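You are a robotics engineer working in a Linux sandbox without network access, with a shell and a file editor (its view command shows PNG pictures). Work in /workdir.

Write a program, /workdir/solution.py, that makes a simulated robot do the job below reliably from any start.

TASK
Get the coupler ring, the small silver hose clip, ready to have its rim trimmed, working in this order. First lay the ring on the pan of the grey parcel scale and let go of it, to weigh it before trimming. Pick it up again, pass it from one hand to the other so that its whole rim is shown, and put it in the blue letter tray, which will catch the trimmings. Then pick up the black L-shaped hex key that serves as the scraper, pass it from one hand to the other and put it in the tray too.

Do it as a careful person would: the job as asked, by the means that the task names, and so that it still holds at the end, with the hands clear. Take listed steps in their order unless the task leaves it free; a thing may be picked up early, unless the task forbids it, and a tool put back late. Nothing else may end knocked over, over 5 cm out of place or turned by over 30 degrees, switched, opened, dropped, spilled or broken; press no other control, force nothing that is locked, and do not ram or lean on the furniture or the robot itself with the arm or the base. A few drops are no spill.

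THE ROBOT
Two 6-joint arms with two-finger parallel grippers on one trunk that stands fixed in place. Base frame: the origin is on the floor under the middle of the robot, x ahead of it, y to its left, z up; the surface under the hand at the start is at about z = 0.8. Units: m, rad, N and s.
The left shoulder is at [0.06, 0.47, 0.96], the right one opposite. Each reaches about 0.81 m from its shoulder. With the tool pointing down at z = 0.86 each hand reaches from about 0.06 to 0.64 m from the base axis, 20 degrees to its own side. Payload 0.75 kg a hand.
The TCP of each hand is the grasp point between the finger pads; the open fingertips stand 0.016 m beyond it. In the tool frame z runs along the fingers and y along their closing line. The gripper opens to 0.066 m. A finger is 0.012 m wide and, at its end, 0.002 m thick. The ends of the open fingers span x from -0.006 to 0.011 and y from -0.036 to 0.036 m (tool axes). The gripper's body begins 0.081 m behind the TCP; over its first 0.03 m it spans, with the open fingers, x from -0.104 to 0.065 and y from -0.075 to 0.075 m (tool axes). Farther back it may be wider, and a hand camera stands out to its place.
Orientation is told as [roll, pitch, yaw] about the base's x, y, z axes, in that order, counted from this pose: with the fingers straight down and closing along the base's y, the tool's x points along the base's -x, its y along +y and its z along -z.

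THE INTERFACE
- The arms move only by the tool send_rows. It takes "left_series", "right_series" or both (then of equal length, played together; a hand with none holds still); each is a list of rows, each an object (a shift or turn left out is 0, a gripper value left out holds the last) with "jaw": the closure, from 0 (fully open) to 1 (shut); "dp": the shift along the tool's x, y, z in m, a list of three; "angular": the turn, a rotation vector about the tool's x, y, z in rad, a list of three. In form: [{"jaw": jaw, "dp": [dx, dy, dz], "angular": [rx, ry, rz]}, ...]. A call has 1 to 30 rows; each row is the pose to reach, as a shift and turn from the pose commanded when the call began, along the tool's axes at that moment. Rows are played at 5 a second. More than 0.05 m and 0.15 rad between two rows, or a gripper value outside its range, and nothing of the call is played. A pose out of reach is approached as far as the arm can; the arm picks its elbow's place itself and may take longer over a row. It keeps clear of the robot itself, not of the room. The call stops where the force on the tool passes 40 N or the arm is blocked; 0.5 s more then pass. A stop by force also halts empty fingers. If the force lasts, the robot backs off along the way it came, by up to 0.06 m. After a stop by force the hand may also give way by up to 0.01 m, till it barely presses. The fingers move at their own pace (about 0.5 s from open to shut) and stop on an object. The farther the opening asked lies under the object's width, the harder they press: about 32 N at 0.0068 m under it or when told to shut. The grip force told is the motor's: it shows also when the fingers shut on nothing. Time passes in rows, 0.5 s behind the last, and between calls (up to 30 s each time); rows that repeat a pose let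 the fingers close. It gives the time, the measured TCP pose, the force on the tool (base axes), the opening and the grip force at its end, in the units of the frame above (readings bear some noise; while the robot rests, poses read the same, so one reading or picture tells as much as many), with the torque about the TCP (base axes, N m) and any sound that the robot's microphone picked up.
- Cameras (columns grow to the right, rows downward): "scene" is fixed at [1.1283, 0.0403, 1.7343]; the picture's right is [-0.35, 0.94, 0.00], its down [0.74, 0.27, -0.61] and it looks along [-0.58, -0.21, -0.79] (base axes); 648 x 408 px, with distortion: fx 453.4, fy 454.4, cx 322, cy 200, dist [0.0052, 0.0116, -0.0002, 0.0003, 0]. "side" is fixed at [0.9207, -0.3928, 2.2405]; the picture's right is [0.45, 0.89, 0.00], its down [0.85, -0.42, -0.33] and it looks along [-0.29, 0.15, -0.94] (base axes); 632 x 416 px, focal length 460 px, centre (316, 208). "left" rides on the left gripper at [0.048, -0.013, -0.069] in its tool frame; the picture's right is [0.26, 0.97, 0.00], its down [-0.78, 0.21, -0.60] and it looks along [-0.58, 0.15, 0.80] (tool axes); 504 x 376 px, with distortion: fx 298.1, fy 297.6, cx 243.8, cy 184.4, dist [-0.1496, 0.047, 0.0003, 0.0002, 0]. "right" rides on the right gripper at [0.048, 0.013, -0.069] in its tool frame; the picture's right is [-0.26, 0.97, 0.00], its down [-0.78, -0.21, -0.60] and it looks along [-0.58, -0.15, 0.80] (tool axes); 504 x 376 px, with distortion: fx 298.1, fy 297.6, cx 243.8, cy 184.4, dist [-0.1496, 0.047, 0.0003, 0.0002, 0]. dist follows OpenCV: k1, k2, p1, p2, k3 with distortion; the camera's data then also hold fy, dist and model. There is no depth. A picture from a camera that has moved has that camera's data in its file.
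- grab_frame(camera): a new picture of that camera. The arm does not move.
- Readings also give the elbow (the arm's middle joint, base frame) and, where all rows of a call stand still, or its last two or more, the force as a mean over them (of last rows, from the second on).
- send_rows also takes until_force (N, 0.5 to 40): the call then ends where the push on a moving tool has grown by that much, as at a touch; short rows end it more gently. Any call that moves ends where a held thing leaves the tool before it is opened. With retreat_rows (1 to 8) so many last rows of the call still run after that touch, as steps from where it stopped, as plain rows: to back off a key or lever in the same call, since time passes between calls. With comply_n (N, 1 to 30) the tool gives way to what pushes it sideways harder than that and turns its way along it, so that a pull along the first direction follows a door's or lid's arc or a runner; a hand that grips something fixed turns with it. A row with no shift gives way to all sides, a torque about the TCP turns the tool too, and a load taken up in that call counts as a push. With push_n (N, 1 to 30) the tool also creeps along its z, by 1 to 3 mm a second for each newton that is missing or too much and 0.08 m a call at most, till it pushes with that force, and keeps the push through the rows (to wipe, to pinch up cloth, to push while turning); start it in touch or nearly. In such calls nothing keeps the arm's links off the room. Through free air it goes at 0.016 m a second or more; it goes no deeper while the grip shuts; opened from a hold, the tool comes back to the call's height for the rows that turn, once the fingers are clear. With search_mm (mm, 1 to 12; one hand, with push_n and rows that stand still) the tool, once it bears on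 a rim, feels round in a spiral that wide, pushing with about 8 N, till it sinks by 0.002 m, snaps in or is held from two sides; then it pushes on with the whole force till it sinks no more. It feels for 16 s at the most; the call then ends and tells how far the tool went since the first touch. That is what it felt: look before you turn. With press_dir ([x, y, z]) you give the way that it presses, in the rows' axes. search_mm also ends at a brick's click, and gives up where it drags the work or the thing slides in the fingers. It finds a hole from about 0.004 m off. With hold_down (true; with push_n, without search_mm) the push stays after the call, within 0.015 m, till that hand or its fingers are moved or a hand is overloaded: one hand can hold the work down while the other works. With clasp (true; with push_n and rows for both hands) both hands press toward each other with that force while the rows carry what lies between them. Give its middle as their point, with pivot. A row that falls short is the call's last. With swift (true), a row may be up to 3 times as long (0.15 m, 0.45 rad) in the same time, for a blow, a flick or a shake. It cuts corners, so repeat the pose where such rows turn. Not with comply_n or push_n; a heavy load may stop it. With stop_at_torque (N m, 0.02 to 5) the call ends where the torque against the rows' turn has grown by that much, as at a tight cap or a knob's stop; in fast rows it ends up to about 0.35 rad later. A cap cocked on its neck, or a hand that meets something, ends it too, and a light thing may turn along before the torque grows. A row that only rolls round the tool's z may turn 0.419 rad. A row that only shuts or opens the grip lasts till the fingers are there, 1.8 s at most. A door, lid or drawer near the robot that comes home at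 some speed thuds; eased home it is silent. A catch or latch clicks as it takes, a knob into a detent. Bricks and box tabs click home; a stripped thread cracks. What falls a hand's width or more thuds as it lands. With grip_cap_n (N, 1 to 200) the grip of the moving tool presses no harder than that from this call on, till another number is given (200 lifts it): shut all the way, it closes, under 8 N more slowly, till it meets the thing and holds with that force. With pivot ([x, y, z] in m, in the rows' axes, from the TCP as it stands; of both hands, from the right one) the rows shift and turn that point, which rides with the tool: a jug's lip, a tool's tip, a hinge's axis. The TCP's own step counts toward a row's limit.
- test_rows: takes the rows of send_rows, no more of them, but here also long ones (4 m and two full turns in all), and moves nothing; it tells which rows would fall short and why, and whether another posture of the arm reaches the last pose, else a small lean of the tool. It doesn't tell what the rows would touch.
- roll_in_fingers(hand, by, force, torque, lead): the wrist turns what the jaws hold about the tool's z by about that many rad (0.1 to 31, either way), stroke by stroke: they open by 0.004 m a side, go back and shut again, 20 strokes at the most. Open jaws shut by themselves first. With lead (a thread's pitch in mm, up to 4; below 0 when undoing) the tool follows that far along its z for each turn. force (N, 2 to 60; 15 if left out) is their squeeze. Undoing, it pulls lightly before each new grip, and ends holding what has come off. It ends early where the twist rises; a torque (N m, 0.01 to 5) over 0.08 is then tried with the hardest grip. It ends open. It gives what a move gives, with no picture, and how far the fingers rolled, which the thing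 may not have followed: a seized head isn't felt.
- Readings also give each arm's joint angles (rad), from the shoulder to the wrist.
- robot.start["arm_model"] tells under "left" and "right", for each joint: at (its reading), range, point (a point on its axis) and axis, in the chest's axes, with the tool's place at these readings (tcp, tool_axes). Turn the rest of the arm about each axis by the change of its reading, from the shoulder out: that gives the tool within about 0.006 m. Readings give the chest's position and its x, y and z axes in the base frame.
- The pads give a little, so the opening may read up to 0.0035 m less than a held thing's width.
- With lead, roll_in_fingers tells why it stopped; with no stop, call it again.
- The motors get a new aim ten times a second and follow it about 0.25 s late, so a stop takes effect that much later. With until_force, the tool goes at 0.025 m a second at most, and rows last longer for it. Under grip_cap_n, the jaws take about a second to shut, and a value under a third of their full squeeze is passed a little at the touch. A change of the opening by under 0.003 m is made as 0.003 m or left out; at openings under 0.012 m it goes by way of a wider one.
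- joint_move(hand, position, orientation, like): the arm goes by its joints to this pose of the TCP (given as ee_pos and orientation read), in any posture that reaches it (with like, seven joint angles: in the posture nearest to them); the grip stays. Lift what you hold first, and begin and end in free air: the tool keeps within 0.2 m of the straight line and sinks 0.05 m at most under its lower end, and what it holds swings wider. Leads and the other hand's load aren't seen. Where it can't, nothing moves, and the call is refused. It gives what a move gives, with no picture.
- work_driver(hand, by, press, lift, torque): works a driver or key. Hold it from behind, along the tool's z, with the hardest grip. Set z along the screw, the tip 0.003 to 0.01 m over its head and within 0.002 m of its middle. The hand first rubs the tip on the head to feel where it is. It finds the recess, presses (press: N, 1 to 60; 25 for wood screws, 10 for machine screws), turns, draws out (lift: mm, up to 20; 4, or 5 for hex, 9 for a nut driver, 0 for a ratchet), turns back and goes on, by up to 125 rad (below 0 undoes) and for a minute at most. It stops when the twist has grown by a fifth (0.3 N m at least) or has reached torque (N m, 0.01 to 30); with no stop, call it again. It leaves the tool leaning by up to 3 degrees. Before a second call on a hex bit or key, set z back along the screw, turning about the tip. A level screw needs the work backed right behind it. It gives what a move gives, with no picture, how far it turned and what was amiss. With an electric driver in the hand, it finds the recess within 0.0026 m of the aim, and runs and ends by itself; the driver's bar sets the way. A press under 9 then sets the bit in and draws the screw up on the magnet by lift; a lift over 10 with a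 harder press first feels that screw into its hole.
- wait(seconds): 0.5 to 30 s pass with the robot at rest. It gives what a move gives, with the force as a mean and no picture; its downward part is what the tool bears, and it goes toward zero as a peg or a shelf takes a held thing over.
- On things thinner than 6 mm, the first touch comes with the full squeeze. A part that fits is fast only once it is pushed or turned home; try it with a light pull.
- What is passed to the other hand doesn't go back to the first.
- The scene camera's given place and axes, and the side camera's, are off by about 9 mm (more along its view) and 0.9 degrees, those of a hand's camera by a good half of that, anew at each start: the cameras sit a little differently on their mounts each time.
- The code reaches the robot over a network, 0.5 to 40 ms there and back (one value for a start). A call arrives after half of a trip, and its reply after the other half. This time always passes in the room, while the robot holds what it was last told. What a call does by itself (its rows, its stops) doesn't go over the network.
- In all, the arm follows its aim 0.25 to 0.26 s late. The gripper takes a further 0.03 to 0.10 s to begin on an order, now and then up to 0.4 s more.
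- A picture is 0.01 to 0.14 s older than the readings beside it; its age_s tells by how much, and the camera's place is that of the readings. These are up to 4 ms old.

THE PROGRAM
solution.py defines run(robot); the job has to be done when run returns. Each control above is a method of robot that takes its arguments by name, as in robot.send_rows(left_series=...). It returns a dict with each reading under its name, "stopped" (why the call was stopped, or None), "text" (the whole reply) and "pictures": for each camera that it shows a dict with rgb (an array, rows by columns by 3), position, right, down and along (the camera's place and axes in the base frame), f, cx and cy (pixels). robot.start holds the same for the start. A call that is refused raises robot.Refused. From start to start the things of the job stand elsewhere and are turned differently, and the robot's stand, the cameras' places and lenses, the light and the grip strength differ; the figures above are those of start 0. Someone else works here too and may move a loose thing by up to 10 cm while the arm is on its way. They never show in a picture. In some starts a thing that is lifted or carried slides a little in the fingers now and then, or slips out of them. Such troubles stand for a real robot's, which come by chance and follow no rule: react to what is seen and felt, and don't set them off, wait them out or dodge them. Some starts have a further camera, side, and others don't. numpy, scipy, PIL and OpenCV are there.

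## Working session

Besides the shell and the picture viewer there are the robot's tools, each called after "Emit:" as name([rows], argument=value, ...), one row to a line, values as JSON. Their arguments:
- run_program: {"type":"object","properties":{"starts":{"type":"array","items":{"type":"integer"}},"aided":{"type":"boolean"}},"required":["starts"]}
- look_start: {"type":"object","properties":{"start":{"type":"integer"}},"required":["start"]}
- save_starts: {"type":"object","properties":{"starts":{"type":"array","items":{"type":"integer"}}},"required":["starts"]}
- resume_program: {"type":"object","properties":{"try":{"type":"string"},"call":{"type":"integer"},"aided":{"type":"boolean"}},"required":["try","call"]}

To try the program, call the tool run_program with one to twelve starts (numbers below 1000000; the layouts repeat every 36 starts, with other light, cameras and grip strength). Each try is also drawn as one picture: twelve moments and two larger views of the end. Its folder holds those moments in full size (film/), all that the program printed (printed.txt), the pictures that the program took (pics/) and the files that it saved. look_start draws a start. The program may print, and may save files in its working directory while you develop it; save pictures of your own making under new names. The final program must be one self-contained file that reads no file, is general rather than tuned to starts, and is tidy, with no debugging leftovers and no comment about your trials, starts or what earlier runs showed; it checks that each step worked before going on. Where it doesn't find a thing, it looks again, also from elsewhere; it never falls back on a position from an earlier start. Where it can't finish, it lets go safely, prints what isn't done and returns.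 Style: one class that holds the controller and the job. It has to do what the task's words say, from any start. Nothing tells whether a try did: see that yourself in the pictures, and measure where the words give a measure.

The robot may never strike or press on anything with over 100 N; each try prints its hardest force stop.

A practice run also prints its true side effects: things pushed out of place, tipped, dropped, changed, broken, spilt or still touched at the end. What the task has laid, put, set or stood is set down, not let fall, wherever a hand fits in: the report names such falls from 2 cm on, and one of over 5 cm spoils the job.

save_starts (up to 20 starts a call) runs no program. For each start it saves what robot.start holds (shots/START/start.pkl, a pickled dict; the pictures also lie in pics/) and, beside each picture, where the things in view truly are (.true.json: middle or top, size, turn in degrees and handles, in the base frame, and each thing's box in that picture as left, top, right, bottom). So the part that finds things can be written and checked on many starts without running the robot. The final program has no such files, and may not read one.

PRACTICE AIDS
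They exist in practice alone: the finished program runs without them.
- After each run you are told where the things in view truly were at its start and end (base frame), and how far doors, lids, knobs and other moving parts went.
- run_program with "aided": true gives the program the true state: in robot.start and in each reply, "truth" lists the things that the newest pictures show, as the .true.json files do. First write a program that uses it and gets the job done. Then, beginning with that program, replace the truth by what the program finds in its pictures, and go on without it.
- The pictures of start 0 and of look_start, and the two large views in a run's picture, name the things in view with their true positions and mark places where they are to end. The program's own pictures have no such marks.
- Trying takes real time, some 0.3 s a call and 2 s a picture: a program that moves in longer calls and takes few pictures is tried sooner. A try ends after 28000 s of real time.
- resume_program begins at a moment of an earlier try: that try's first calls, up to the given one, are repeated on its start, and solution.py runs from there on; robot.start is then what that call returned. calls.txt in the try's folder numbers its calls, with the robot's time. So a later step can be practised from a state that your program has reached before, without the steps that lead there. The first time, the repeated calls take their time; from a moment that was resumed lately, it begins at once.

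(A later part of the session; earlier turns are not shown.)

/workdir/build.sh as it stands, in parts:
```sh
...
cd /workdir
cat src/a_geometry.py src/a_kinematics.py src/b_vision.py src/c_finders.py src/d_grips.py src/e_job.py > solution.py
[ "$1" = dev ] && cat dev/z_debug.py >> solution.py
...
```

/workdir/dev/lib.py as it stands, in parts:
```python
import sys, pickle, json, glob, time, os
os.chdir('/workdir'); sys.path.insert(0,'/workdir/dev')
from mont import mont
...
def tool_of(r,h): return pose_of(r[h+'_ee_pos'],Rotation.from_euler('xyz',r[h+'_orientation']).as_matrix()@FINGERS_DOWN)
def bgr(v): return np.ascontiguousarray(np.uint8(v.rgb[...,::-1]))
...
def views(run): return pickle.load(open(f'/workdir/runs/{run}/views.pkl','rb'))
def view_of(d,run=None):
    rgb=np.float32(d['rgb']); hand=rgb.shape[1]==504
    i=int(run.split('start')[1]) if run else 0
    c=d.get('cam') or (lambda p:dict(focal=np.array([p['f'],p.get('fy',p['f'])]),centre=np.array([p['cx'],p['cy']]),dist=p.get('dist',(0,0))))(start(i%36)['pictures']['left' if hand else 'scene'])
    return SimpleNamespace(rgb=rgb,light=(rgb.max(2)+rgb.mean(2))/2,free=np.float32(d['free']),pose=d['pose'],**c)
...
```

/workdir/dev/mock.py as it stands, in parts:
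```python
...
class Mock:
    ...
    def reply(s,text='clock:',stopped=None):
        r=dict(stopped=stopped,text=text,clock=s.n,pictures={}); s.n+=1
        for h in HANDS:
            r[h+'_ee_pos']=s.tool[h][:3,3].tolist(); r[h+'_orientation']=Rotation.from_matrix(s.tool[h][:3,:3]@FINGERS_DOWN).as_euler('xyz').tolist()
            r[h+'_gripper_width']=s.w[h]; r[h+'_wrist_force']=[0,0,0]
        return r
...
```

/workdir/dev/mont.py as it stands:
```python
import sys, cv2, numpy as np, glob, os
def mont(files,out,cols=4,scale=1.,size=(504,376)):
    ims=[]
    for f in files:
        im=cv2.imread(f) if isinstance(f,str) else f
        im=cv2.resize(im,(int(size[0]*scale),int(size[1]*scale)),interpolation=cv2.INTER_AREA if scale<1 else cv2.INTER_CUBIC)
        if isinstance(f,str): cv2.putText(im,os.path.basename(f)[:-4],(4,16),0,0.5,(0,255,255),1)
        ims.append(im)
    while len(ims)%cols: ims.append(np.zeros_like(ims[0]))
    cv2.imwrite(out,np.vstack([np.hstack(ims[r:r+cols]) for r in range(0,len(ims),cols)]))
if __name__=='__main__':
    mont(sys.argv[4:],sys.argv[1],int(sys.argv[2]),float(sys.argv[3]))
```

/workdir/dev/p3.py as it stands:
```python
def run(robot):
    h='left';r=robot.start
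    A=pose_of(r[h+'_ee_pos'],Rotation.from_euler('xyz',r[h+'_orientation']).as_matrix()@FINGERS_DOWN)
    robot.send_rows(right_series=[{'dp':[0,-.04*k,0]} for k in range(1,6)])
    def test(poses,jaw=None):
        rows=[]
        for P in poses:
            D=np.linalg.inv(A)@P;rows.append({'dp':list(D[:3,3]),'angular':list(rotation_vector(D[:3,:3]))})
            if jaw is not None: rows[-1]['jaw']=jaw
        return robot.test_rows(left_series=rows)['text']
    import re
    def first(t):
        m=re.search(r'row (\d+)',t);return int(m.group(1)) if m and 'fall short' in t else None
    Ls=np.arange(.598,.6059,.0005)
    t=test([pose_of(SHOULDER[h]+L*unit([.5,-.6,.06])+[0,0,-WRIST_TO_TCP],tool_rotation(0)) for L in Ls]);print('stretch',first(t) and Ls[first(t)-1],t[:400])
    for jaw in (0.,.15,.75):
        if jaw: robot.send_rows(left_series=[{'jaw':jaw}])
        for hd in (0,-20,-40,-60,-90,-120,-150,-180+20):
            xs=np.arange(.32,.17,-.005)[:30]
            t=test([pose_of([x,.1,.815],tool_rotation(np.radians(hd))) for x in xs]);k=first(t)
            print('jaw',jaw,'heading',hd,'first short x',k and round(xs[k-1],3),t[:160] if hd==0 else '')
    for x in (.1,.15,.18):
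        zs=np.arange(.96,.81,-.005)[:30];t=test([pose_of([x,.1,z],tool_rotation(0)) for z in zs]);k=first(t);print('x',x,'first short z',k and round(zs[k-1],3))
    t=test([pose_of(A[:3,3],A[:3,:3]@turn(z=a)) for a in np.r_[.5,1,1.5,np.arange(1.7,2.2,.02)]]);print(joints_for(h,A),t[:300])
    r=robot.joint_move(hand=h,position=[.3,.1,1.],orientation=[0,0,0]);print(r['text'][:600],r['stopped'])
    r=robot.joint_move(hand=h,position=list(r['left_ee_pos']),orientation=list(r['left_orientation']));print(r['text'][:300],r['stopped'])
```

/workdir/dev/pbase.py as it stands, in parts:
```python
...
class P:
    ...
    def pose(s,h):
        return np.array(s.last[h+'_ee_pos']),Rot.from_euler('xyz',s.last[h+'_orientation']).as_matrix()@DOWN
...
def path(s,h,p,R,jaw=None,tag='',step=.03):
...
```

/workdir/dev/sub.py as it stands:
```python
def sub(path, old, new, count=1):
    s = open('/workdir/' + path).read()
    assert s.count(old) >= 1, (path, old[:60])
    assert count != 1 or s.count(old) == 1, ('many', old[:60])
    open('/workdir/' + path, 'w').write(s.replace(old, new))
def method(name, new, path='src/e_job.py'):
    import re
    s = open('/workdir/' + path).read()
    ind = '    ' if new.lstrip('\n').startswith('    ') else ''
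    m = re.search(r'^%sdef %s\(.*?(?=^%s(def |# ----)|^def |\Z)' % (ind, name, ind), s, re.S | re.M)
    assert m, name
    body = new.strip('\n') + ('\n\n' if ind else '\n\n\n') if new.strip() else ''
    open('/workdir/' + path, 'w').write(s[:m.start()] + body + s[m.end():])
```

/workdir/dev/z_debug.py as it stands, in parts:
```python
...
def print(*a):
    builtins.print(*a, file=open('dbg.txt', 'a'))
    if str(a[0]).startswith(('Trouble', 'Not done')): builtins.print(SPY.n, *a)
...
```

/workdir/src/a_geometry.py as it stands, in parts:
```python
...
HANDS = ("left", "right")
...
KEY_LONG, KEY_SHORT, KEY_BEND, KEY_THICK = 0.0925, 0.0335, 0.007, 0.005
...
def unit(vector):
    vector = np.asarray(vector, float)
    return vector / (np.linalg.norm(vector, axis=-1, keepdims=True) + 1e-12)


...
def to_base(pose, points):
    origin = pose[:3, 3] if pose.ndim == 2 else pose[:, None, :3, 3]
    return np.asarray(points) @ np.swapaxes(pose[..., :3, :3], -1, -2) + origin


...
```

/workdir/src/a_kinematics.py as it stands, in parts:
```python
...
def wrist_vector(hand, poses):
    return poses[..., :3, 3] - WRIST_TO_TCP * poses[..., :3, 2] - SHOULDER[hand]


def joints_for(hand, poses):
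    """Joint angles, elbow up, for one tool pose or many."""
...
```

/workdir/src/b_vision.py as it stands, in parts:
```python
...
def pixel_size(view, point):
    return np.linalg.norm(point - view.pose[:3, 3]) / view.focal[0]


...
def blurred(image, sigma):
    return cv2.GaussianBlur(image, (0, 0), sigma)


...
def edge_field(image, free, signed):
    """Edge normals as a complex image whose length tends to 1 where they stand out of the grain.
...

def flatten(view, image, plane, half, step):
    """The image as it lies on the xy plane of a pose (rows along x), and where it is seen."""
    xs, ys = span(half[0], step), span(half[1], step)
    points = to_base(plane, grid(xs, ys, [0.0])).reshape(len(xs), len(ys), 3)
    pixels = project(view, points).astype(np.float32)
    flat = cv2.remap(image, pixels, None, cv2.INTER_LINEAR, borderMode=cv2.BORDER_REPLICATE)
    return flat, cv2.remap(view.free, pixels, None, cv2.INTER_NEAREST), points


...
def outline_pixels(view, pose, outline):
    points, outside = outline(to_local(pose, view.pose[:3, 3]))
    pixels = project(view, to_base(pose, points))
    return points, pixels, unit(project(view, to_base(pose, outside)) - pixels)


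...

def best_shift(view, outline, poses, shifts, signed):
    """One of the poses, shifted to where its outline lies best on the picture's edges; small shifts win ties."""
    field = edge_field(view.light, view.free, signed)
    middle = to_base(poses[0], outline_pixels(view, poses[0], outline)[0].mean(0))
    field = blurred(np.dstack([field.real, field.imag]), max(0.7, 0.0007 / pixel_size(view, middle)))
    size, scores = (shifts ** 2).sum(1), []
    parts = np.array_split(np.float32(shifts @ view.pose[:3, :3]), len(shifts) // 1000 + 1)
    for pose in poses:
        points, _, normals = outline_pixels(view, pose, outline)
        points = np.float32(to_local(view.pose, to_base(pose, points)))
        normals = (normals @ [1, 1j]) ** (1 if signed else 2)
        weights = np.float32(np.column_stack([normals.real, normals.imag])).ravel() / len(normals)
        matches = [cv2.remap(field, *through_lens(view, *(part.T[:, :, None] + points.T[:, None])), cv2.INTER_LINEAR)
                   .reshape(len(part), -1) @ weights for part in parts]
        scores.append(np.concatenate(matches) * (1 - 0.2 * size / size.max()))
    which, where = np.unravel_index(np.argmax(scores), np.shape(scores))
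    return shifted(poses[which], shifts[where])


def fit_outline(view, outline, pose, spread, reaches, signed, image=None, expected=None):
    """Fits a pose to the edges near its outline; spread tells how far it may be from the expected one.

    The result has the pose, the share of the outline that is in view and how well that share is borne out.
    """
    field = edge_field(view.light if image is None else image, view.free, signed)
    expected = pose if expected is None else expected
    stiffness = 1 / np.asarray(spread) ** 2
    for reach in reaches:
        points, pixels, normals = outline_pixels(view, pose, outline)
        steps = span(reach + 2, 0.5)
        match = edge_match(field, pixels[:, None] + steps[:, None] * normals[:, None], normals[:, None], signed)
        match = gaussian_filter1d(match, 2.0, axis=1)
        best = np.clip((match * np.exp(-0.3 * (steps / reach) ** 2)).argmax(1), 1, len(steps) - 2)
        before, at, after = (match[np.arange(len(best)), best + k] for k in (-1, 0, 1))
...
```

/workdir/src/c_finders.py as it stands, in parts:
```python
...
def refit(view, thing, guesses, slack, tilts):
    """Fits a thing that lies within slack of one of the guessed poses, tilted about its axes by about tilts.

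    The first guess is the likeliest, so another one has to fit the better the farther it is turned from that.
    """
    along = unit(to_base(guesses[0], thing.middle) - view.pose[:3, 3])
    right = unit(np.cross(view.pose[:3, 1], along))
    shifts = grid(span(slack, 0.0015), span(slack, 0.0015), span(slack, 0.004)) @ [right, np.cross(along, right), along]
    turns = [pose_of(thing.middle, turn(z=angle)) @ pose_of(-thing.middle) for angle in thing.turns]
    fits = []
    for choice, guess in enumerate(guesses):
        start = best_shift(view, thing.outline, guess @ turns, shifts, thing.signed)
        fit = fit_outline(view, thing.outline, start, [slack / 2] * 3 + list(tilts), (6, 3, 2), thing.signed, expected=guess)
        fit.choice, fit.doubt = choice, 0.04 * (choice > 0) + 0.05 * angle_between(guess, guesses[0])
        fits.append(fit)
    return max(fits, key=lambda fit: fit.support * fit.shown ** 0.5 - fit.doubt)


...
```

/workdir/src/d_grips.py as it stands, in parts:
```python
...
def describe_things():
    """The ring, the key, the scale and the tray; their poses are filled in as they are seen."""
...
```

```bash
cd /workdir; sed -n '/pick_up.*key/,$p' runs/014_start13/dbg.txt | cut -c1-175 | head -64; ls runs/014_start13/ov_{1[6-9],2[0-3]}*.jpg | xargs -n1 basename | tr '\n' ' '
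```

```text
[147] t212 pick_up left key
  [151] look_closer key sup 0.90 shown 1.00 moved [ 9.5 -7.4  5.3] rot [-0.  0. -4.] hturn -4
  [153] look_closer key sup 0.81 shown 1.00 moved [-4.1  1.6  0.6] rot [-1.  0.  0.] hturn 0
  [156] look_closer key sup 0.90 shown 1.00 moved [-2.8  0.5  5.4] rot [-1. -0. -1.] hturn -1
  [163] touched, off goal mm [ 0.9 -0.6  2.3] tilt 26
  [164] grasp w 0.0043 in hand [18.9  0.6 23.4]
[166] t237 hand_over left key
  [172] watch key sup 0.59 shown 1.00 moved [ 27.4  32.3 -11. ] rot [ 1. -0.  1.] hturn 1
  [177] watch key sup 0.55 shown 1.00 moved [ 15.5 -18.3  -4.2] rot [-2. -7.  0.] hturn 0
  [182] watch key sup 0.49 shown 0.90 moved [1.1 3.2 3. ] rot [ 1. -0.  3.] hturn 3
  [184] watch key sup 0.40 shown 0.91 moved [2.6 6.1 3.5] rot [ 1. -1. -1.] hturn -1
Trouble in passing the key and putting it in the tray: the right hand doesn't see the key in the other hand
[184] t289 recover 
[186] t293 hand_over left key
  [193] watch key sup 0.49 shown 1.00 moved [22.8 27.3 -3.8] rot [ 1. -0. -2.] hturn -2
  [198] watch key sup 0.47 shown 1.00 moved [  2.2 -19.2 -12. ] rot [  3. -23.   2.] hturn 2
  [203] watch key sup 0.47 shown 1.00 moved [  2.1  -1.7 -15.5] rot [-0.  0. -5.] hturn -5
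   !! call 204 send_rows stopped in row 4 (right hand): the force on the tool passed its limit at 40 N (the readings are from after the stop); the commanded pose is now the me
Trouble in passing the key and putting it in the tray: the right arm was stopped on its way
[205] t346 recover 
    (move took 4 calls, left 21.1 mm of 20.0)
[210] t353 hand_over left key
  [217] watch key sup 0.47 shown 0.94 moved [25.2 27.4 -7.5] rot [ 1. -0. -0.] hturn -0
  [223] watch key sup 0.49 shown 1.00 moved [17.2 -6.3 -8.5] rot [ 31. -28.   5.] hturn -3
   !! call 229 send_rows stopped in row 4 (right hand): the force on the tool passed its limit at 40 N (the readings are from after the stop); the commanded pose is now the me
Trouble in passing the key and putting it in the tray: the right arm was stopped on its way
[230] t407 recover 
    (move took 4 calls, left 29.6 mm of 20.0)
[235] t415 set_aside left key left
  place cost 1.5 tilt -20 at [0.434 0.077 0.818]
  [250] touched, off goal mm [ 0.1  1.1 -4.3] tilt 20
[252] t439 find key
  [255] sight key q 1.82 sup 0.91 shown 1.00 at [0.466 0.102 0.8  ] off [ 5.  9. -3.]
[255] t442 survey right tray
    box now [ 0.712 -0.236]
[255] t442 pick_up left key
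  [257] look_closer key sup 0.92 shown 1.00 moved [-3.6 -4.4  3.5] rot [ 0. -0. -1.] hturn -1
  [259] look_closer key sup 0.93 shown 1.00 moved [-2.7  0.8  2.2] rot [-0. -1. -0.] hturn -0
  [262] look_closer key sup 0.93 shown 1.00 moved [-1.   0.3  1. ] rot [-0. -1. -0.] hturn -0
  [267] touched, off goal mm [ 0.9  0.9 -0.1] tilt 0
  [268] grasp w 0.0044 in hand [20.5 -0.  14.5]
[269] t458 hand_over left key
  [275] watch key sup 0.79 shown 0.81 moved [20.3  9.9 24.6] rot [-2. -0.  6.] hturn 6
  [278] watch key sup 0.87 shown 1.00 moved [ 3.9  3.9 -2.7] rot [-2. -3.  0.] hturn 0
  [280] watch key sup 0.75 shown 0.91 moved [-2.2 -9.   1.7] rot [-1.  0.  1.] hturn 1
  [282] watch key sup 0.82 shown 0.94 moved [ 1.  -0.7 -1.9] rot [-0.  0.  0.] hturn 0
  [283] grasp w 0.0034 in hand [54.6  0.8 -4. ]
[287] t494 put right key tray
  place cost 0.4 tilt 8 at [ 0.62  -0.248  0.822]
  [301] touched, off goal mm [-0.5 -1.4 -1.4] tilt 8
[303] t513 find key
  [306] sight key q 1.67 sup 0.87 shown 1.00 at [ 0.602 -0.248  0.806] off [-15.   8.  -0.]
  [306] box tray sup 0.88 shown 0.26 at [ 0.692 -0.225  0.798] tilt 1.3
Done: passing the key and putting it in the tray
[306] t518 find ring
  [308] sight ring q 1.03 sup 0.60 shown 1.00 at [ 0.589 -0.177  0.802] off [-0. -3. -7.]
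[308] t521 find key
  [310] sight key q 1.81 sup 0.91 shown 1.00 at [ 0.601 -0.251  0.801] off [-1. -3. -5.]
Done: checking the tray
calls 312 cpu 79 lag {'left': [[9.0, 43.0, 14.0, -1.0, 5.0, 13.0], [-6.0, 23.0, -0.0, -14.0, -2.0, -1.0]], 'right': [[2.0, 24.0, 17.0, 4.0, 2.0, 0.0], [2.0, 5.0, 0.0, -4.0, 0.
ov_172.jpg ov_177.jpg ov_182.jpg ov_184.jpg ov_193.jpg ov_198.jpg ov_203.jpg ov_217.jpg ov_223.jpg 
```

```bash
cd /workdir && python3 dev/mont.py v/a.png 3 1 runs/014_start13/ov_{172,177,182,184,193,198,203,217,223}.jpg; python3 - <<'E'
import sys; sys.path.insert(0,'dev')
from lib import *
L=pickle.load(open('runs/014_start13/log.pkl','rb'))
for n,name,kw,r in L[166:207]:
    if 'left_ee_pos' in r:
        s='%d %s'%(n,list(kw)[0][:5])
        for h in HANDS:
            T=tool_of(r,h); s+=' | %s %.3f %s F%s'%(T[:3,3].round(3),np.linalg.norm(wrist_vector(h,T)),joints_for(h,T).round(2),np.round(r[h+'_wrist_force']))
        print(s.replace('  ',' '))
E
```

```text
167 left_ | [0.414 0.006 0.979] 0.486 [-0.63 0.51 -1.28 -2.16 1.57 -0.78] F[ 14. -13. -10.] | [ 0.249 -0.441 1.034] 0.331 [ 0.15 1.95 -1.98 0.  1.51 -0.05] F[6. 0. 1.]
168 left_ | [0.421 0.012 0.98 ] 0.482 [-0.62 0.51 -1.3 -2.19 1.57 -0.75] F[ 14. -12. -11.] | [ 0.249 -0.441 1.034] 0.332 [ 0.15 1.95 -1.98 0.  1.51 -0.05] F[6. 0. 1.]
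169 right | [0.421 0.012 0.981] 0.482 [-0.62 0.52 -1.3 -2.19 1.57 -0.75] F[11. -8. -9.] | [ 0.379 -0.132 1.004] 0.325 [ 0.49 1.25 -2.01 1.94 0.94 0.7 ] F[ 3. -0. 6.]
170 right | [0.421 0.012 0.982] 0.482 [-0.62 0.52 -1.3 -2.19 1.57 -0.75] F[ 10. -8. -10.] | [ 0.386 -0.129 0.997] 0.325 [ 0.5  1.22 -2.01 2.02 0.92 0.72] F[ 2. -1. 5.]
171 right | [0.421 0.012 0.982] 0.482 [-0.62 0.52 -1.3 -2.19 1.57 -0.75] F[10. -6. -9.] | [ 0.396 -0.087 0.985] 0.352 [ 0.59 1.12 -1.9  2.09 0.86 0.7 ] F[-10. -9.  2.]
173 right | [0.421 0.013 0.985] 0.482 [-0.62 0.52 -1.3 -2.19 1.57 -0.75] F[ 5. -5. -7.] | [ 0.299 -0.19  0.865] 0.365 [ 0.71 1.18 -1.85 0.37 0.87 0.5 ] F[ 1. 0. -9.]
174 right | [0.421 0.013 0.986] 0.482 [-0.62 0.52 -1.3 -2.19 1.57 -0.75] F[ 5. -5. -6.] | [ 0.444 -0.223 0.921] 0.369 [ 0.84 1.17 -1.83 -1.13 0.72 0. ] F[1. 0. 5.]
175 right | [0.421 0.013 0.987] 0.482 [-0.62 0.53 -1.3 -2.19 1.57 -0.75] F[ 5. -3. -6.] | [ 0.395 -0.027 0.974] 0.365 [ 0.96 1.06 -1.85 -2.97 0.58 -0.07] F[2. 3. 6.]
176 right | [0.421 0.013 0.987] 0.482 [-0.62 0.53 -1.3 -2.19 1.57 -0.75] F[ 5. -2. -5.] | [ 0.394 -0.026 0.974] 0.365 [ 0.96 1.06 -1.85 -2.98 0.58 -0.07] F[0. 2. 4.]
178 right | [0.421 0.013 0.988] 0.482 [-0.62 0.53 -1.3 -2.19 1.58 -0.75] F[ 3. -2. -5.] | [ 0.455 -0.205 0.921] 0.398 [ 0.85 1.1 -1.71 -1.04 0.79 -0.11] F[-5. -6. -4.]
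179 right | [0.421 0.014 0.989] 0.482 [-0.62 0.53 -1.3 -2.19 1.58 -0.75] F[ 3. -3. -4.] | [ 0.309 -0.148 0.859] 0.414 [ 0.74 1.02 -1.64 0.43 1.02 0.49] F[-12. -10.  3.]
180 right | [0.421 0.013 0.99 ] 0.482 [-0.62 0.53 -1.3 -2.19 1.57 -0.75] F[ 2. -2. -4.] | [ 0.451 -0.028 0.938] 0.426 [ 0.62 0.77 -1.58 2.21 0.97 0.62] F[-12. -8.  6.]
181 right | [0.421 0.013 0.99 ] 0.482 [-0.62 0.53 -1.3 -2.19 1.57 -0.75] F[ 3. -3. -5.] | [ 0.452 -0.028 0.938] 0.426 [ 0.62 0.76 -1.58 2.22 0.97 0.62] F[-10. -7.  6.]
183 right | [0.422 0.014 0.99 ] 0.482 [-0.62 0.53 -1.3 -2.19 1.58 -0.75] F[ 4. -2. -4.] | [0.459 0.013 0.939] 0.456 [ 0.69 0.69 -1.44 2.26 0.89 0.71] F[-13. -12.  5.]
185 right | [0.422 0.014 0.99 ] 0.482 [-0.62 0.53 -1.3 -2.19 1.58 -0.75] F[ 3. -1. -4.] | [ 0.441 -0.053 0.932] 0.403 [ 0.59 0.8 -1.69 2.22 1.02 0.65] F[12. 10. -9.]
186 left_ | [0.432 0.076 0.964] 0.463 [-0.49 0.52 -1.4 -2.1  1.71 -0.69] F[ 2. -2. 4.] | [ 0.441 -0.053 0.933] 0.403 [ 0.59 0.8 -1.69 2.22 1.02 0.65] F[ 12.  9. -10.]
187 right | [0.432 0.076 0.963] 0.463 [-0.49 0.52 -1.4 -2.1  1.71 -0.69] F[-0. -1. 5.] | [ 0.261 -0.383 1.024] 0.339 [ 0.2  1.83 -1.96 0.23 1.47 0.03] F[12. 4. 4.]
188 right | [0.432 0.076 0.962] 0.462 [-0.49 0.52 -1.41 -2.1  1.71 -0.69] F[-0. -0. 5.] | [ 0.247 -0.44  1.034] 0.332 [ 0.15 1.95 -1.98 0.01 1.52 -0.05] F[11. 4. 5.]
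189 left_ | [0.422 0.012 0.99 ] 0.483 [-0.62 0.53 -1.29 -2.19 1.57 -0.75] F[-1. 2. -9.] | [ 0.247 -0.44  1.034] 0.331 [ 0.15 1.95 -1.99 0.01 1.52 -0.05] F[10. 4. 4.]
190 right | [0.422 0.012 0.993] 0.484 [-0.62 0.53 -1.29 -2.19 1.57 -0.75] F[ 1. -0. -8.] | [ 0.379 -0.13  1.015] 0.329 [ 0.49 1.27 -1.99 1.92 0.92 0.73] F[ 3. -1. 4.]
191 right | [0.422 0.012 0.993] 0.484 [-0.62 0.53 -1.29 -2.19 1.57 -0.76] F[ 1. -0. -8.] | [ 0.387 -0.128 1.007] 0.328 [ 0.5  1.25 -2.  1.98 0.9  0.77] F[ 0. -1. 5.]
192 right | [0.422 0.012 0.994] 0.484 [-0.62 0.54 -1.29 -2.19 1.57 -0.75] F[ 3. -1. -8.] | [ 0.398 -0.085 1.  ] 0.358 [ 0.59 1.15 -1.88 2.06 0.83 0.75] F[-10. -10.  2.]
194 right | [0.422 0.011 0.997] 0.484 [-0.62 0.54 -1.29 -2.19 1.57 -0.75] F[ 5. -2. -7.] | [ 0.307 -0.184 0.866] 0.365 [ 0.72 1.18 -1.85 0.36 0.82 0.48] F[ 0. -1. -10.]
195 right | [0.422 0.011 0.999] 0.485 [-0.62 0.54 -1.29 -2.19 1.57 -0.76] F[ 4. -3. -6.] | [ 0.443 -0.219 0.922] 0.366 [ 0.84 1.17 -1.84 -1.17 0.7  0.01] F[1. 1. 6.]
196 right | [0.422 0.011 1.  ] 0.485 [-0.62 0.54 -1.29 -2.19 1.57 -0.76] F[ 5. -2. -5.] | [ 0.393 -0.031 0.991] 0.362 [ 0.96 1.11 -1.86 -2.94 0.58 -0.17] F[2. 2. 5.]
197 right | [0.422 0.011 1.  ] 0.484 [-0.62 0.55 -1.29 -2.19 1.57 -0.75] F[ 4. -2. -5.] | [ 0.392 -0.03  0.99 ] 0.362 [ 0.96 1.1 -1.86 -2.94 0.58 -0.17] F[1. 0. 4.]
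199 right | [0.422 0.011 1.001] 0.484 [-0.62 0.55 -1.29 -2.19 1.57 -0.75] F[ 3. -2. -5.] | [ 0.428 -0.226 0.909] 0.392 [ 0.88 1.1 -1.73 -0.94 0.92 -0.24] F[ -9. -10.  0.]
200 right | [0.422 0.011 1.002] 0.485 [-0.62 0.55 -1.29 -2.19 1.57 -0.76] F[ 2. -3. -4.] | [ 0.23 -0.134 0.856] 0.403 [ 0.79 0.96 -1.68 0.67 1.19 0.3 ] F[-10. -10.  3.]
201 right | [0.422 0.011 1.002] 0.485 [-0.62 0.55 -1.29 -2.19 1.57 -0.76] F[ 3. -2. -4.] | [ 0.434 -0.02  0.944] 0.416 [ 0.7  0.66 -1.63 2.56 1.28 0.35] F[-13. -10. 14.]
202 right | [0.422 0.011 1.002] 0.485 [-0.62 0.55 -1.29 -2.19 1.57 -0.75] F[ 4. -2. -4.] | [ 0.435 -0.02  0.944] 0.416 [ 0.7  0.66 -1.63 2.57 1.28 0.35] F[-12. -10. 12.]
204 right | [0.422 0.011 1.002] 0.485 [-0.62 0.55 -1.29 -2.19 1.57 -0.76] F[-5. 3. 1.] | [ 0.449 -0.003 0.945] 0.436 [ 0.72 0.62 -1.54 2.6  1.23 0.3 ] F[2. 5. 0.]
205 hand | [0.422 0.011 1.002] 0.485 [-0.62 0.55 -1.29 -2.19 1.57 -0.76] F[-5. 3. 1.] | [ 0.449 -0.003 0.945] 0.436 [ 0.72 0.62 -1.54 2.6  1.23 0.3 ] F[ 0. -0. 7.]
206 right | [0.422 0.011 1.003] 0.485 [-0.62 0.55 -1.29 -2.19 1.57 -0.75] F[-4. 2. 1.] | [ 0.424 -0.06  0.949] 0.386 [ 0.64 0.7 -1.76 2.54 1.43 0.25] F[11. 17. 6.]
207 right | [0.422 0.011 1.003] 0.485 [-0.62 0.55 -1.29 -2.19 1.57 -0.76] F[-3. 2. 1.] | [ 0.425 -0.062 0.949] 0.385 [ 0.64 0.7 -1.77 2.54 1.43 0.25] F[11. 18. 16.]
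```

View /workdir/v/a.png

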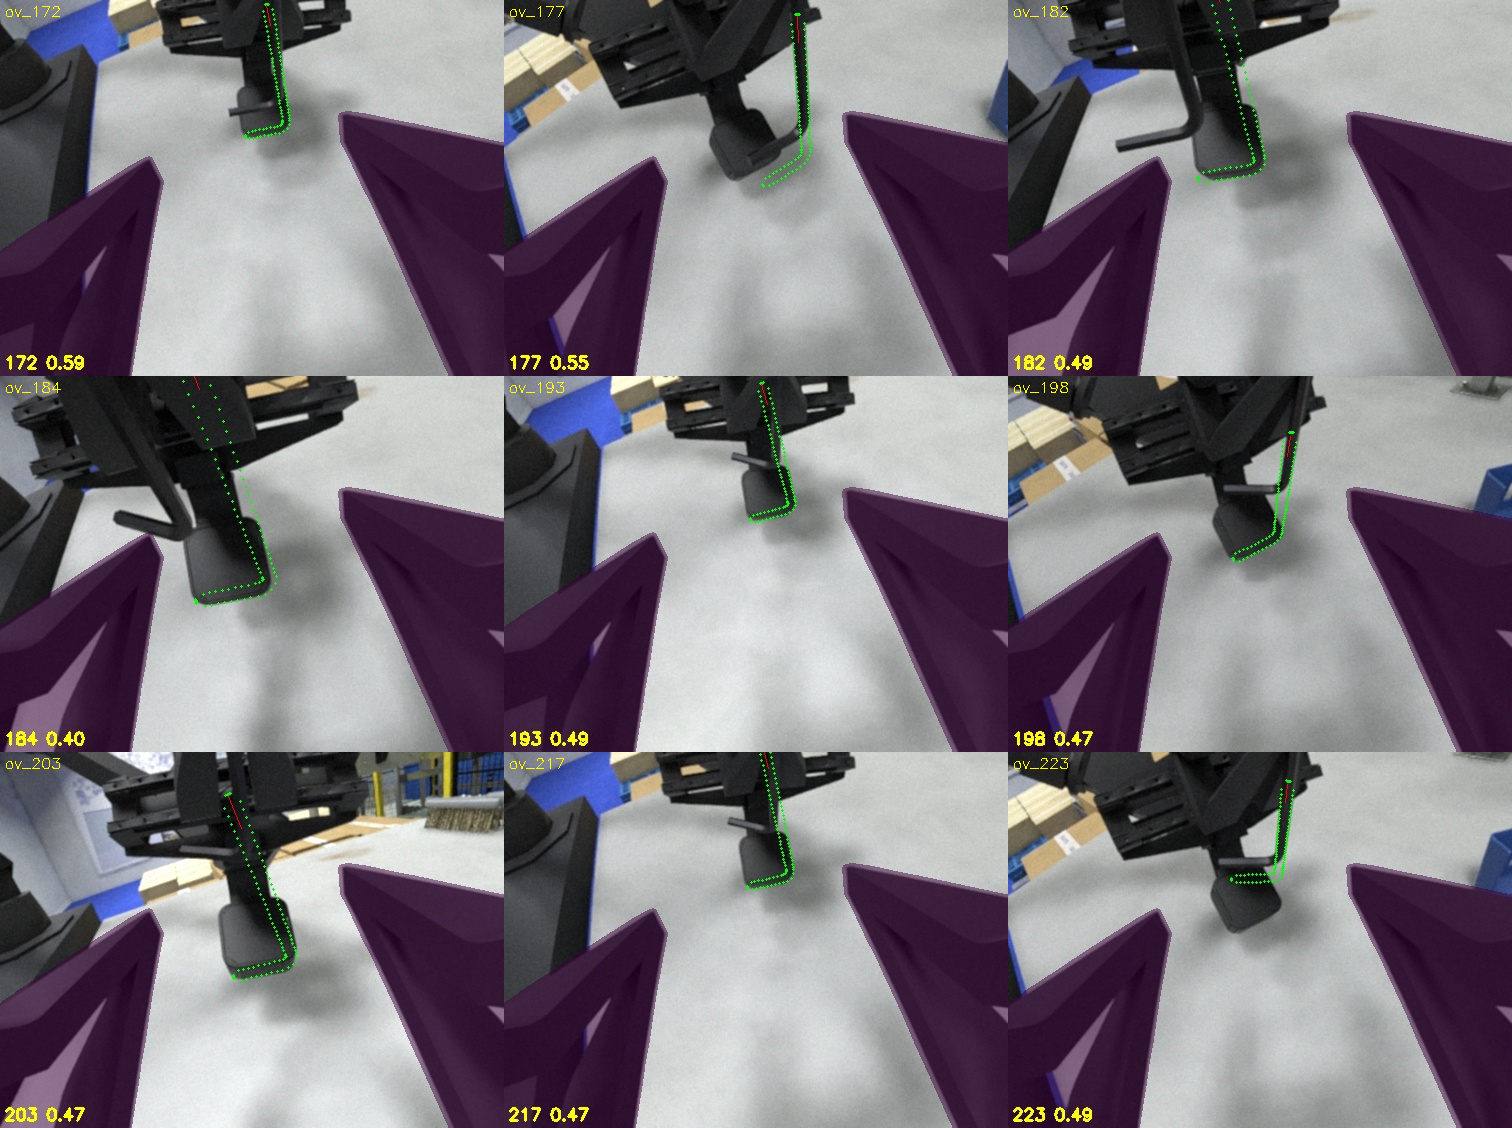

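```bash
cd /workdir && cat > /tmp/e3.py <<'E'
import sys; sys.path.insert(0,'/workdir/dev')
from sub import *
sub('src/b_vision.py','def best_shift(view, outline, poses, shifts, signed):','def best_shift(view, outline, poses, shifts, signed, image=None):')
sub('src/b_vision.py','''    field = edge_field(view.light, view.free, signed)
    middle =''','''    field = edge_field(view.light if image is None else image, view.free, signed)
    middle =''')
sub('src/b_vision.py','def flatten(','''def thin_lines(view, place):
    """The picture without its broad dark shapes, so that only what is about as thin as a key at that place stays dark."""
    disc = cv2.getStructuringElement(cv2.MORPH_ELLIPSE, (int(KEY_THICK / pixel_size(view, place)) * 2 + 5,) * 2)
    return view.light - cv2.morphologyEx(blurred(view.light, 1.0), cv2.MORPH_CLOSE, disc)


def flatten(''')
sub('src/c_finders.py','''    along = unit(to_base(guesses[0], thing.middle) - view.pose[:3, 3])
''','''    place = to_base(guesses[0], thing.middle)
    image = thin_lines(view, place) if thing.name == "key" else view.light
    along = unit(place - view.pose[:3, 3])
''')
sub('src/c_finders.py','shifts, thing.signed)','shifts, thing.signed, image)')
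sub('src/c_finders.py','thing.signed, expected=guess)','thing.signed, image, guess)')
E
python3 /tmp/e3.py; cat > dev/t_depth.py <<'E'
from lib import *
from multiprocessing import Pool
cv2.setNumThreads(1)
key=describe_things()[1]
def job(a):
    run,d=a; v=view_of(d,run)
    f=refit(v,key,d['guesses'],d['slack'],d['tilts'])
    im=bgr(v); im=np.uint8(255*(im/255.)**.6)
    for p in outline_pixels(v,f.pose,key_outline)[1][::2]:
        if np.abs(p).max()<3000: cv2.circle(im,tuple(np.int32(np.round(p))),1,(0,255,0),-1)
    im=im[:300,110:370].copy(); cv2.putText(im,'%s %d %.2f c%d'%(run[1:].replace('start',''),d['n'],f.support,f.choice),(4,292),0,.55,(0,255,255),2)
    return f.support,np.linalg.norm(to_base(f.pose,[KEY_LONG,0,0])-to_base(d['fit'],[KEY_LONG,0,0])),im
A=[(run,d) for run in [os.path.basename(os.path.dirname(p)) for p in sorted(glob.glob('runs/%s*/views.pkl'%sys.argv[1]))] for d in views(run) if d['kind']=='refit' and d['what']=='key' and (tuple(d['tilts'])==(0.04,0.04,0.1))==(len(sys.argv)>2)]
R=Pool(2).map(job,A); last=None
for (run,d),r in zip(A,R):
    print(('\n'+run if run!=last else '')+' %d:%.2f>%.2f%s'%(d['n'],d['support'],r[0],'(%d)'%(r[1]*1e3) if r[1]>.003 else ''),end=''); last=run
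ims=[r[2] for r in R if r[1]>.003 or r[0]<.45][:28]
while len(ims)%7: ims.append(ims[0]*0)
cv2.imwrite('v/a.png',np.vstack([np.hstack(ims[i:i+7]) for i in range(0,len(ims),7)]))
E
python3 dev/t_depth.py '01[34]'
```

```text
013_start10 146:0.72>0.72 148:0.84>0.82 150:0.69>0.74 152:0.73>0.76 154:0.74>0.75
013_start11 181:0.69>0.75(19) 184:0.71>0.63(16) 186:0.46>0.50(32) 188:0.50>0.50 190:0.55>0.49 192:0.58>0.51
013_start4 168:0.87>0.88 171:0.79>0.78 173:0.66>0.68 175:0.80>0.75 177:0.79>0.81 179:0.81>0.82
013_start5 150:0.52>0.56(22) 153:0.82>0.81(23) 155:0.56>0.58(13) 157:0.53>0.42(8) 161:0.52>0.63(7) 173:0.56>0.59 176:0.79>0.81 178:0.65>0.66 180:0.69>0.63
013_start6 155:0.79>0.73 157:0.82>0.84 159:0.79>0.81 161:0.79>0.80 163:0.86>0.84
014_start0 236:0.80>0.79 239:0.85>0.85 242:0.87>0.87 244:0.88>0.87 247:0.93>0.91 259:0.69>0.68 262:0.71>0.69 264:0.76>0.66(7) 266:0.67>0.66 268:0.68>0.67 270:0.64>0.62
014_start12 250:0.82>0.81(5) 252:0.84>0.82 254:0.86>0.85 256:0.88>0.88
014_start13 172:0.59>0.59 177:0.55>0.52(7) 182:0.49>0.38(5) 184:0.40>0.38 193:0.49>0.45 198:0.47>0.51(3) 203:0.47>0.46(5) 217:0.47>0.45(30) 223:0.49>0.46(15) 275:0.79>0.77 278:0.87>0.86 280:0.75>0.76 282:0.82>0.82
014_start14 172:0.79>0.78 175:0.88>0.89 177:0.66>0.63 180:0.77>0.76
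014_start15 146:0.89>0.89 149:0.81>0.80 151:0.77>0.78 154:0.87>0.87 159:0.88>0.89
014_start17 146:0.81>0.82 149:0.86>0.89 151:0.74>0.75 153:0.81>0.78
```

View /workdir/v/a.png

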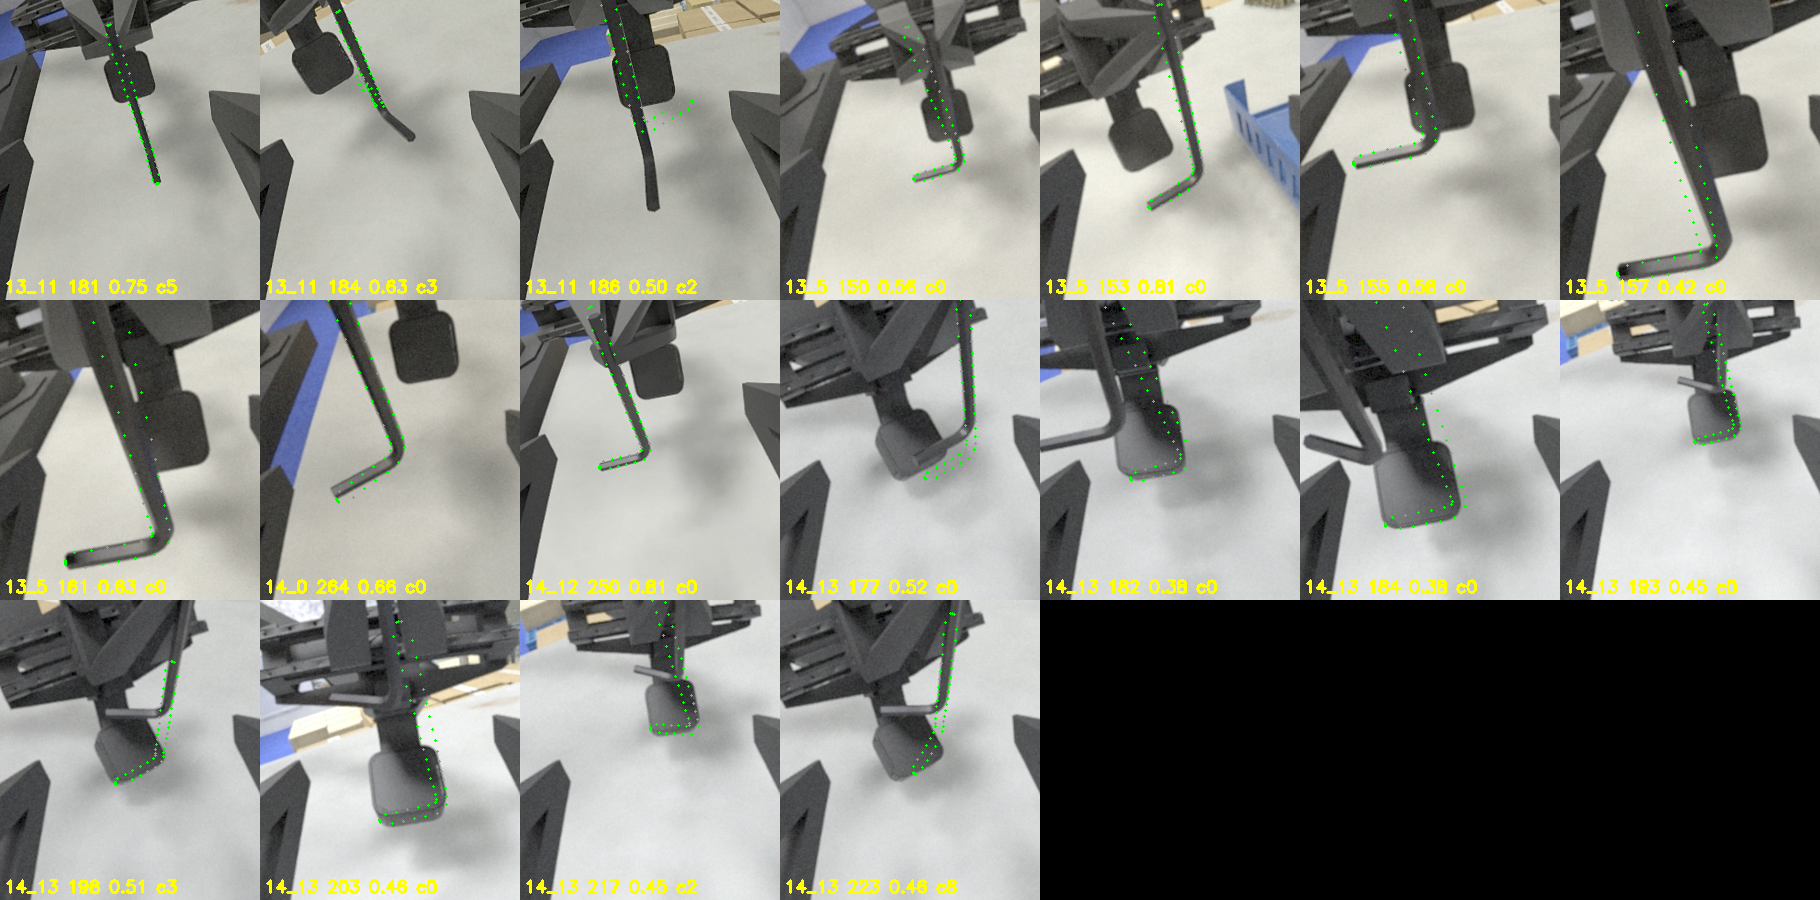

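```bash
cd /workdir && python3 - <<'E'
import sys; sys.path.insert(0,'/workdir/dev')
from sub import *
sub('src/b_vision.py','''    return view.light - cv2.morphologyEx(blurred(view.light, 1.0), cv2.MORPH_CLOSE, disc)''','''    return -cv2.morphologyEx(blurred(view.light, 0.6), cv2.MORPH_BLACKHAT, disc)''')
E
python3 dev/t_depth.py '01[34]' | grep "start13\|start5\|start11"; python3 - <<'E'
import sys; sys.path.insert(0,'/workdir/dev')
from lib import *
ims=[]
for d in views('014_start13'):
    if d['n'] in (172,177,182,193,198,203,217):
        v=view_of(d); im=thin_lines(v,to_base(d['guesses'][0],[.055,.008,0])); ims.append(cv2.cvtColor(np.uint8(np.clip(255+2*im,0,255))[:300,110:370],8))
a=cv2.imread('v/a.png'); cv2.imwrite('v/a.png',np.vstack([a,np.hstack(ims)]))
E
```

```text
013_start11 181:0.69>0.76(18) 184:0.71>0.66(3) 186:0.46>0.41(26) 188:0.50>0.51 190:0.55>0.53 192:0.58>0.53
013_start5 150:0.52>0.54(8) 153:0.82>0.82(23) 155:0.56>0.58(13) 157:0.53>0.41 161:0.52>0.67(7) 173:0.56>0.59 176:0.79>0.82 178:0.65>0.67 180:0.69>0.62
014_start13 172:0.59>0.56 177:0.55>0.47(6) 182:0.49>0.35(5) 184:0.40>0.42 193:0.49>0.50 198:0.47>0.43(4) 203:0.47>0.44(4) 217:0.47>0.47(30) 223:0.49>0.42(15) 275:0.79>0.69 278:0.87>0.89 280:0.75>0.76 282:0.82>0.80
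```

View /workdir/v/a.png

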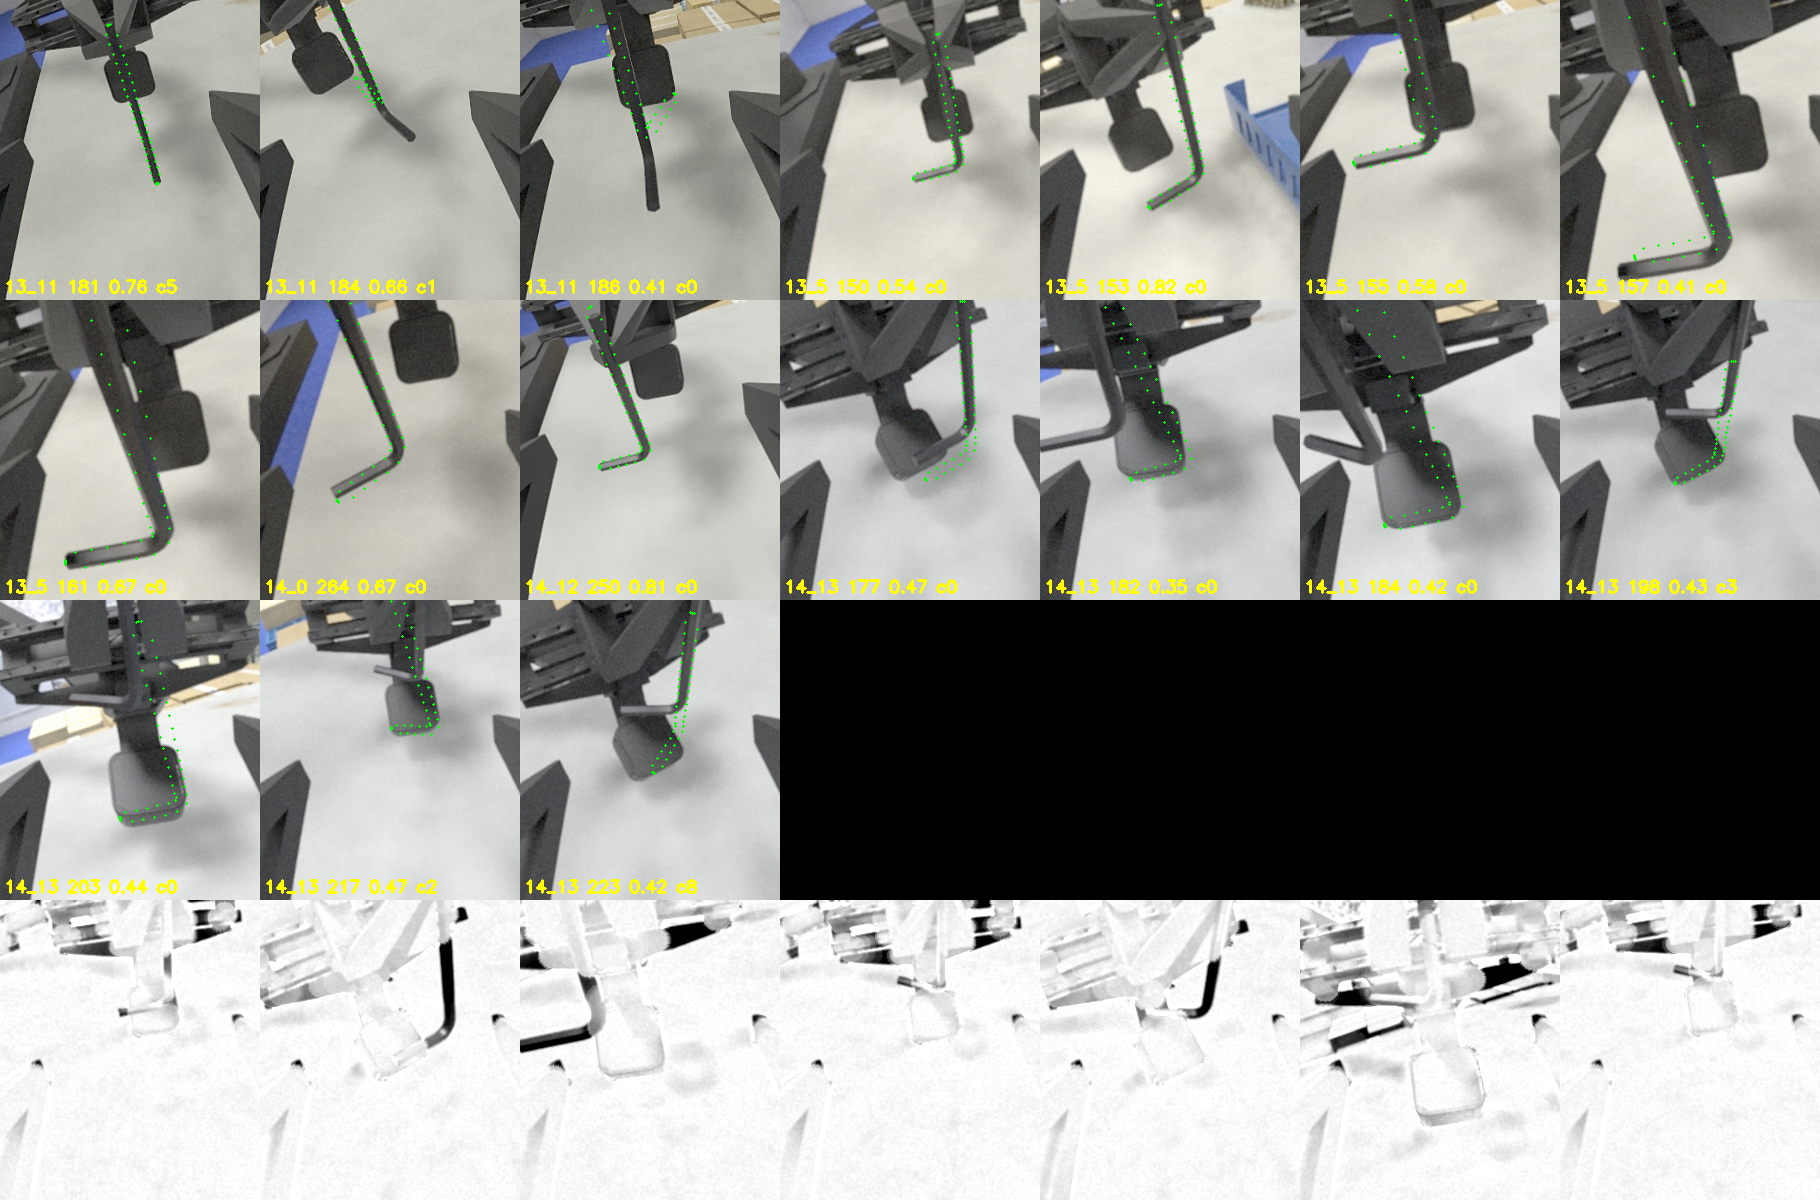

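```bash
cd /workdir && python3 - <<'E'
import sys; sys.path.insert(0,'/workdir/dev')
from sub import *
sub('src/b_vision.py','''    return -cv2.morphologyEx(blurred(view.light, 0.6), cv2.MORPH_BLACKHAT, disc)''','''    depth = cv2.morphologyEx(blurred(view.light, 0.6), cv2.MORPH_BLACKHAT, disc) / (np.percentile(view.light, 75) + 1)
    return -50 * np.maximum(depth - 0.12, 0)''')
E
python3 dev/t_depth.py '01[34]'
```

```text
013_start10 146:0.72>0.68 148:0.84>0.80 150:0.69>0.69 152:0.73>0.74 154:0.74>0.75
013_start11 181:0.69>0.66(19) 184:0.71>0.57(41) 186:0.46>0.42(21) 188:0.50>0.32(6) 190:0.55>0.39 192:0.58>0.41
013_start4 168:0.87>0.87 171:0.79>0.68 173:0.66>0.68 175:0.80>0.75 177:0.79>0.76 179:0.81>0.75
013_start5 150:0.52>0.52(13) 153:0.82>0.75(21) 155:0.56>0.41(5) 157:0.53>0.44(8) 161:0.52>0.62(7) 173:0.56>0.52(4) 176:0.79>0.75(3) 178:0.65>0.50 180:0.69>0.65
013_start6 155:0.79>0.74 157:0.82>0.78 159:0.79>0.80 161:0.79>0.79 163:0.86>0.84
014_start0 236:0.80>0.70 239:0.85>0.76 242:0.87>0.84 244:0.88>0.83 247:0.93>0.89 259:0.69>0.65(3) 262:0.71>0.66(6) 264:0.76>0.66(7) 266:0.67>0.63 268:0.68>0.63 270:0.64>0.60
014_start12 250:0.82>0.72(3) 252:0.84>0.80 254:0.86>0.84 256:0.88>0.84
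014_start13 172:0.59>0.37(47) 177:0.55>0.35(4) 182:0.49>0.21(4) 184:0.40>0.02(8) 193:0.49>0.35(45) 198:0.47>0.28(23) 203:0.47>0.18(8) 217:0.47>0.39(47) 223:0.49>0.25(7) 275:0.79>0.60 278:0.87>0.83 280:0.75>0.63 282:0.82>0.72
014_start14 172:0.79>0.62(5) 175:0.88>0.81 177:0.66>0.56 180:0.77>0.64
014_start15 146:0.89>0.84 149:0.81>0.72 151:0.77>0.72 154:0.87>0.85 159:0.88>0.85
014_start17 146:0.81>0.69(3) 149:0.86>0.85(4) 151:0.74>0.70 153:0.81>0.77
```

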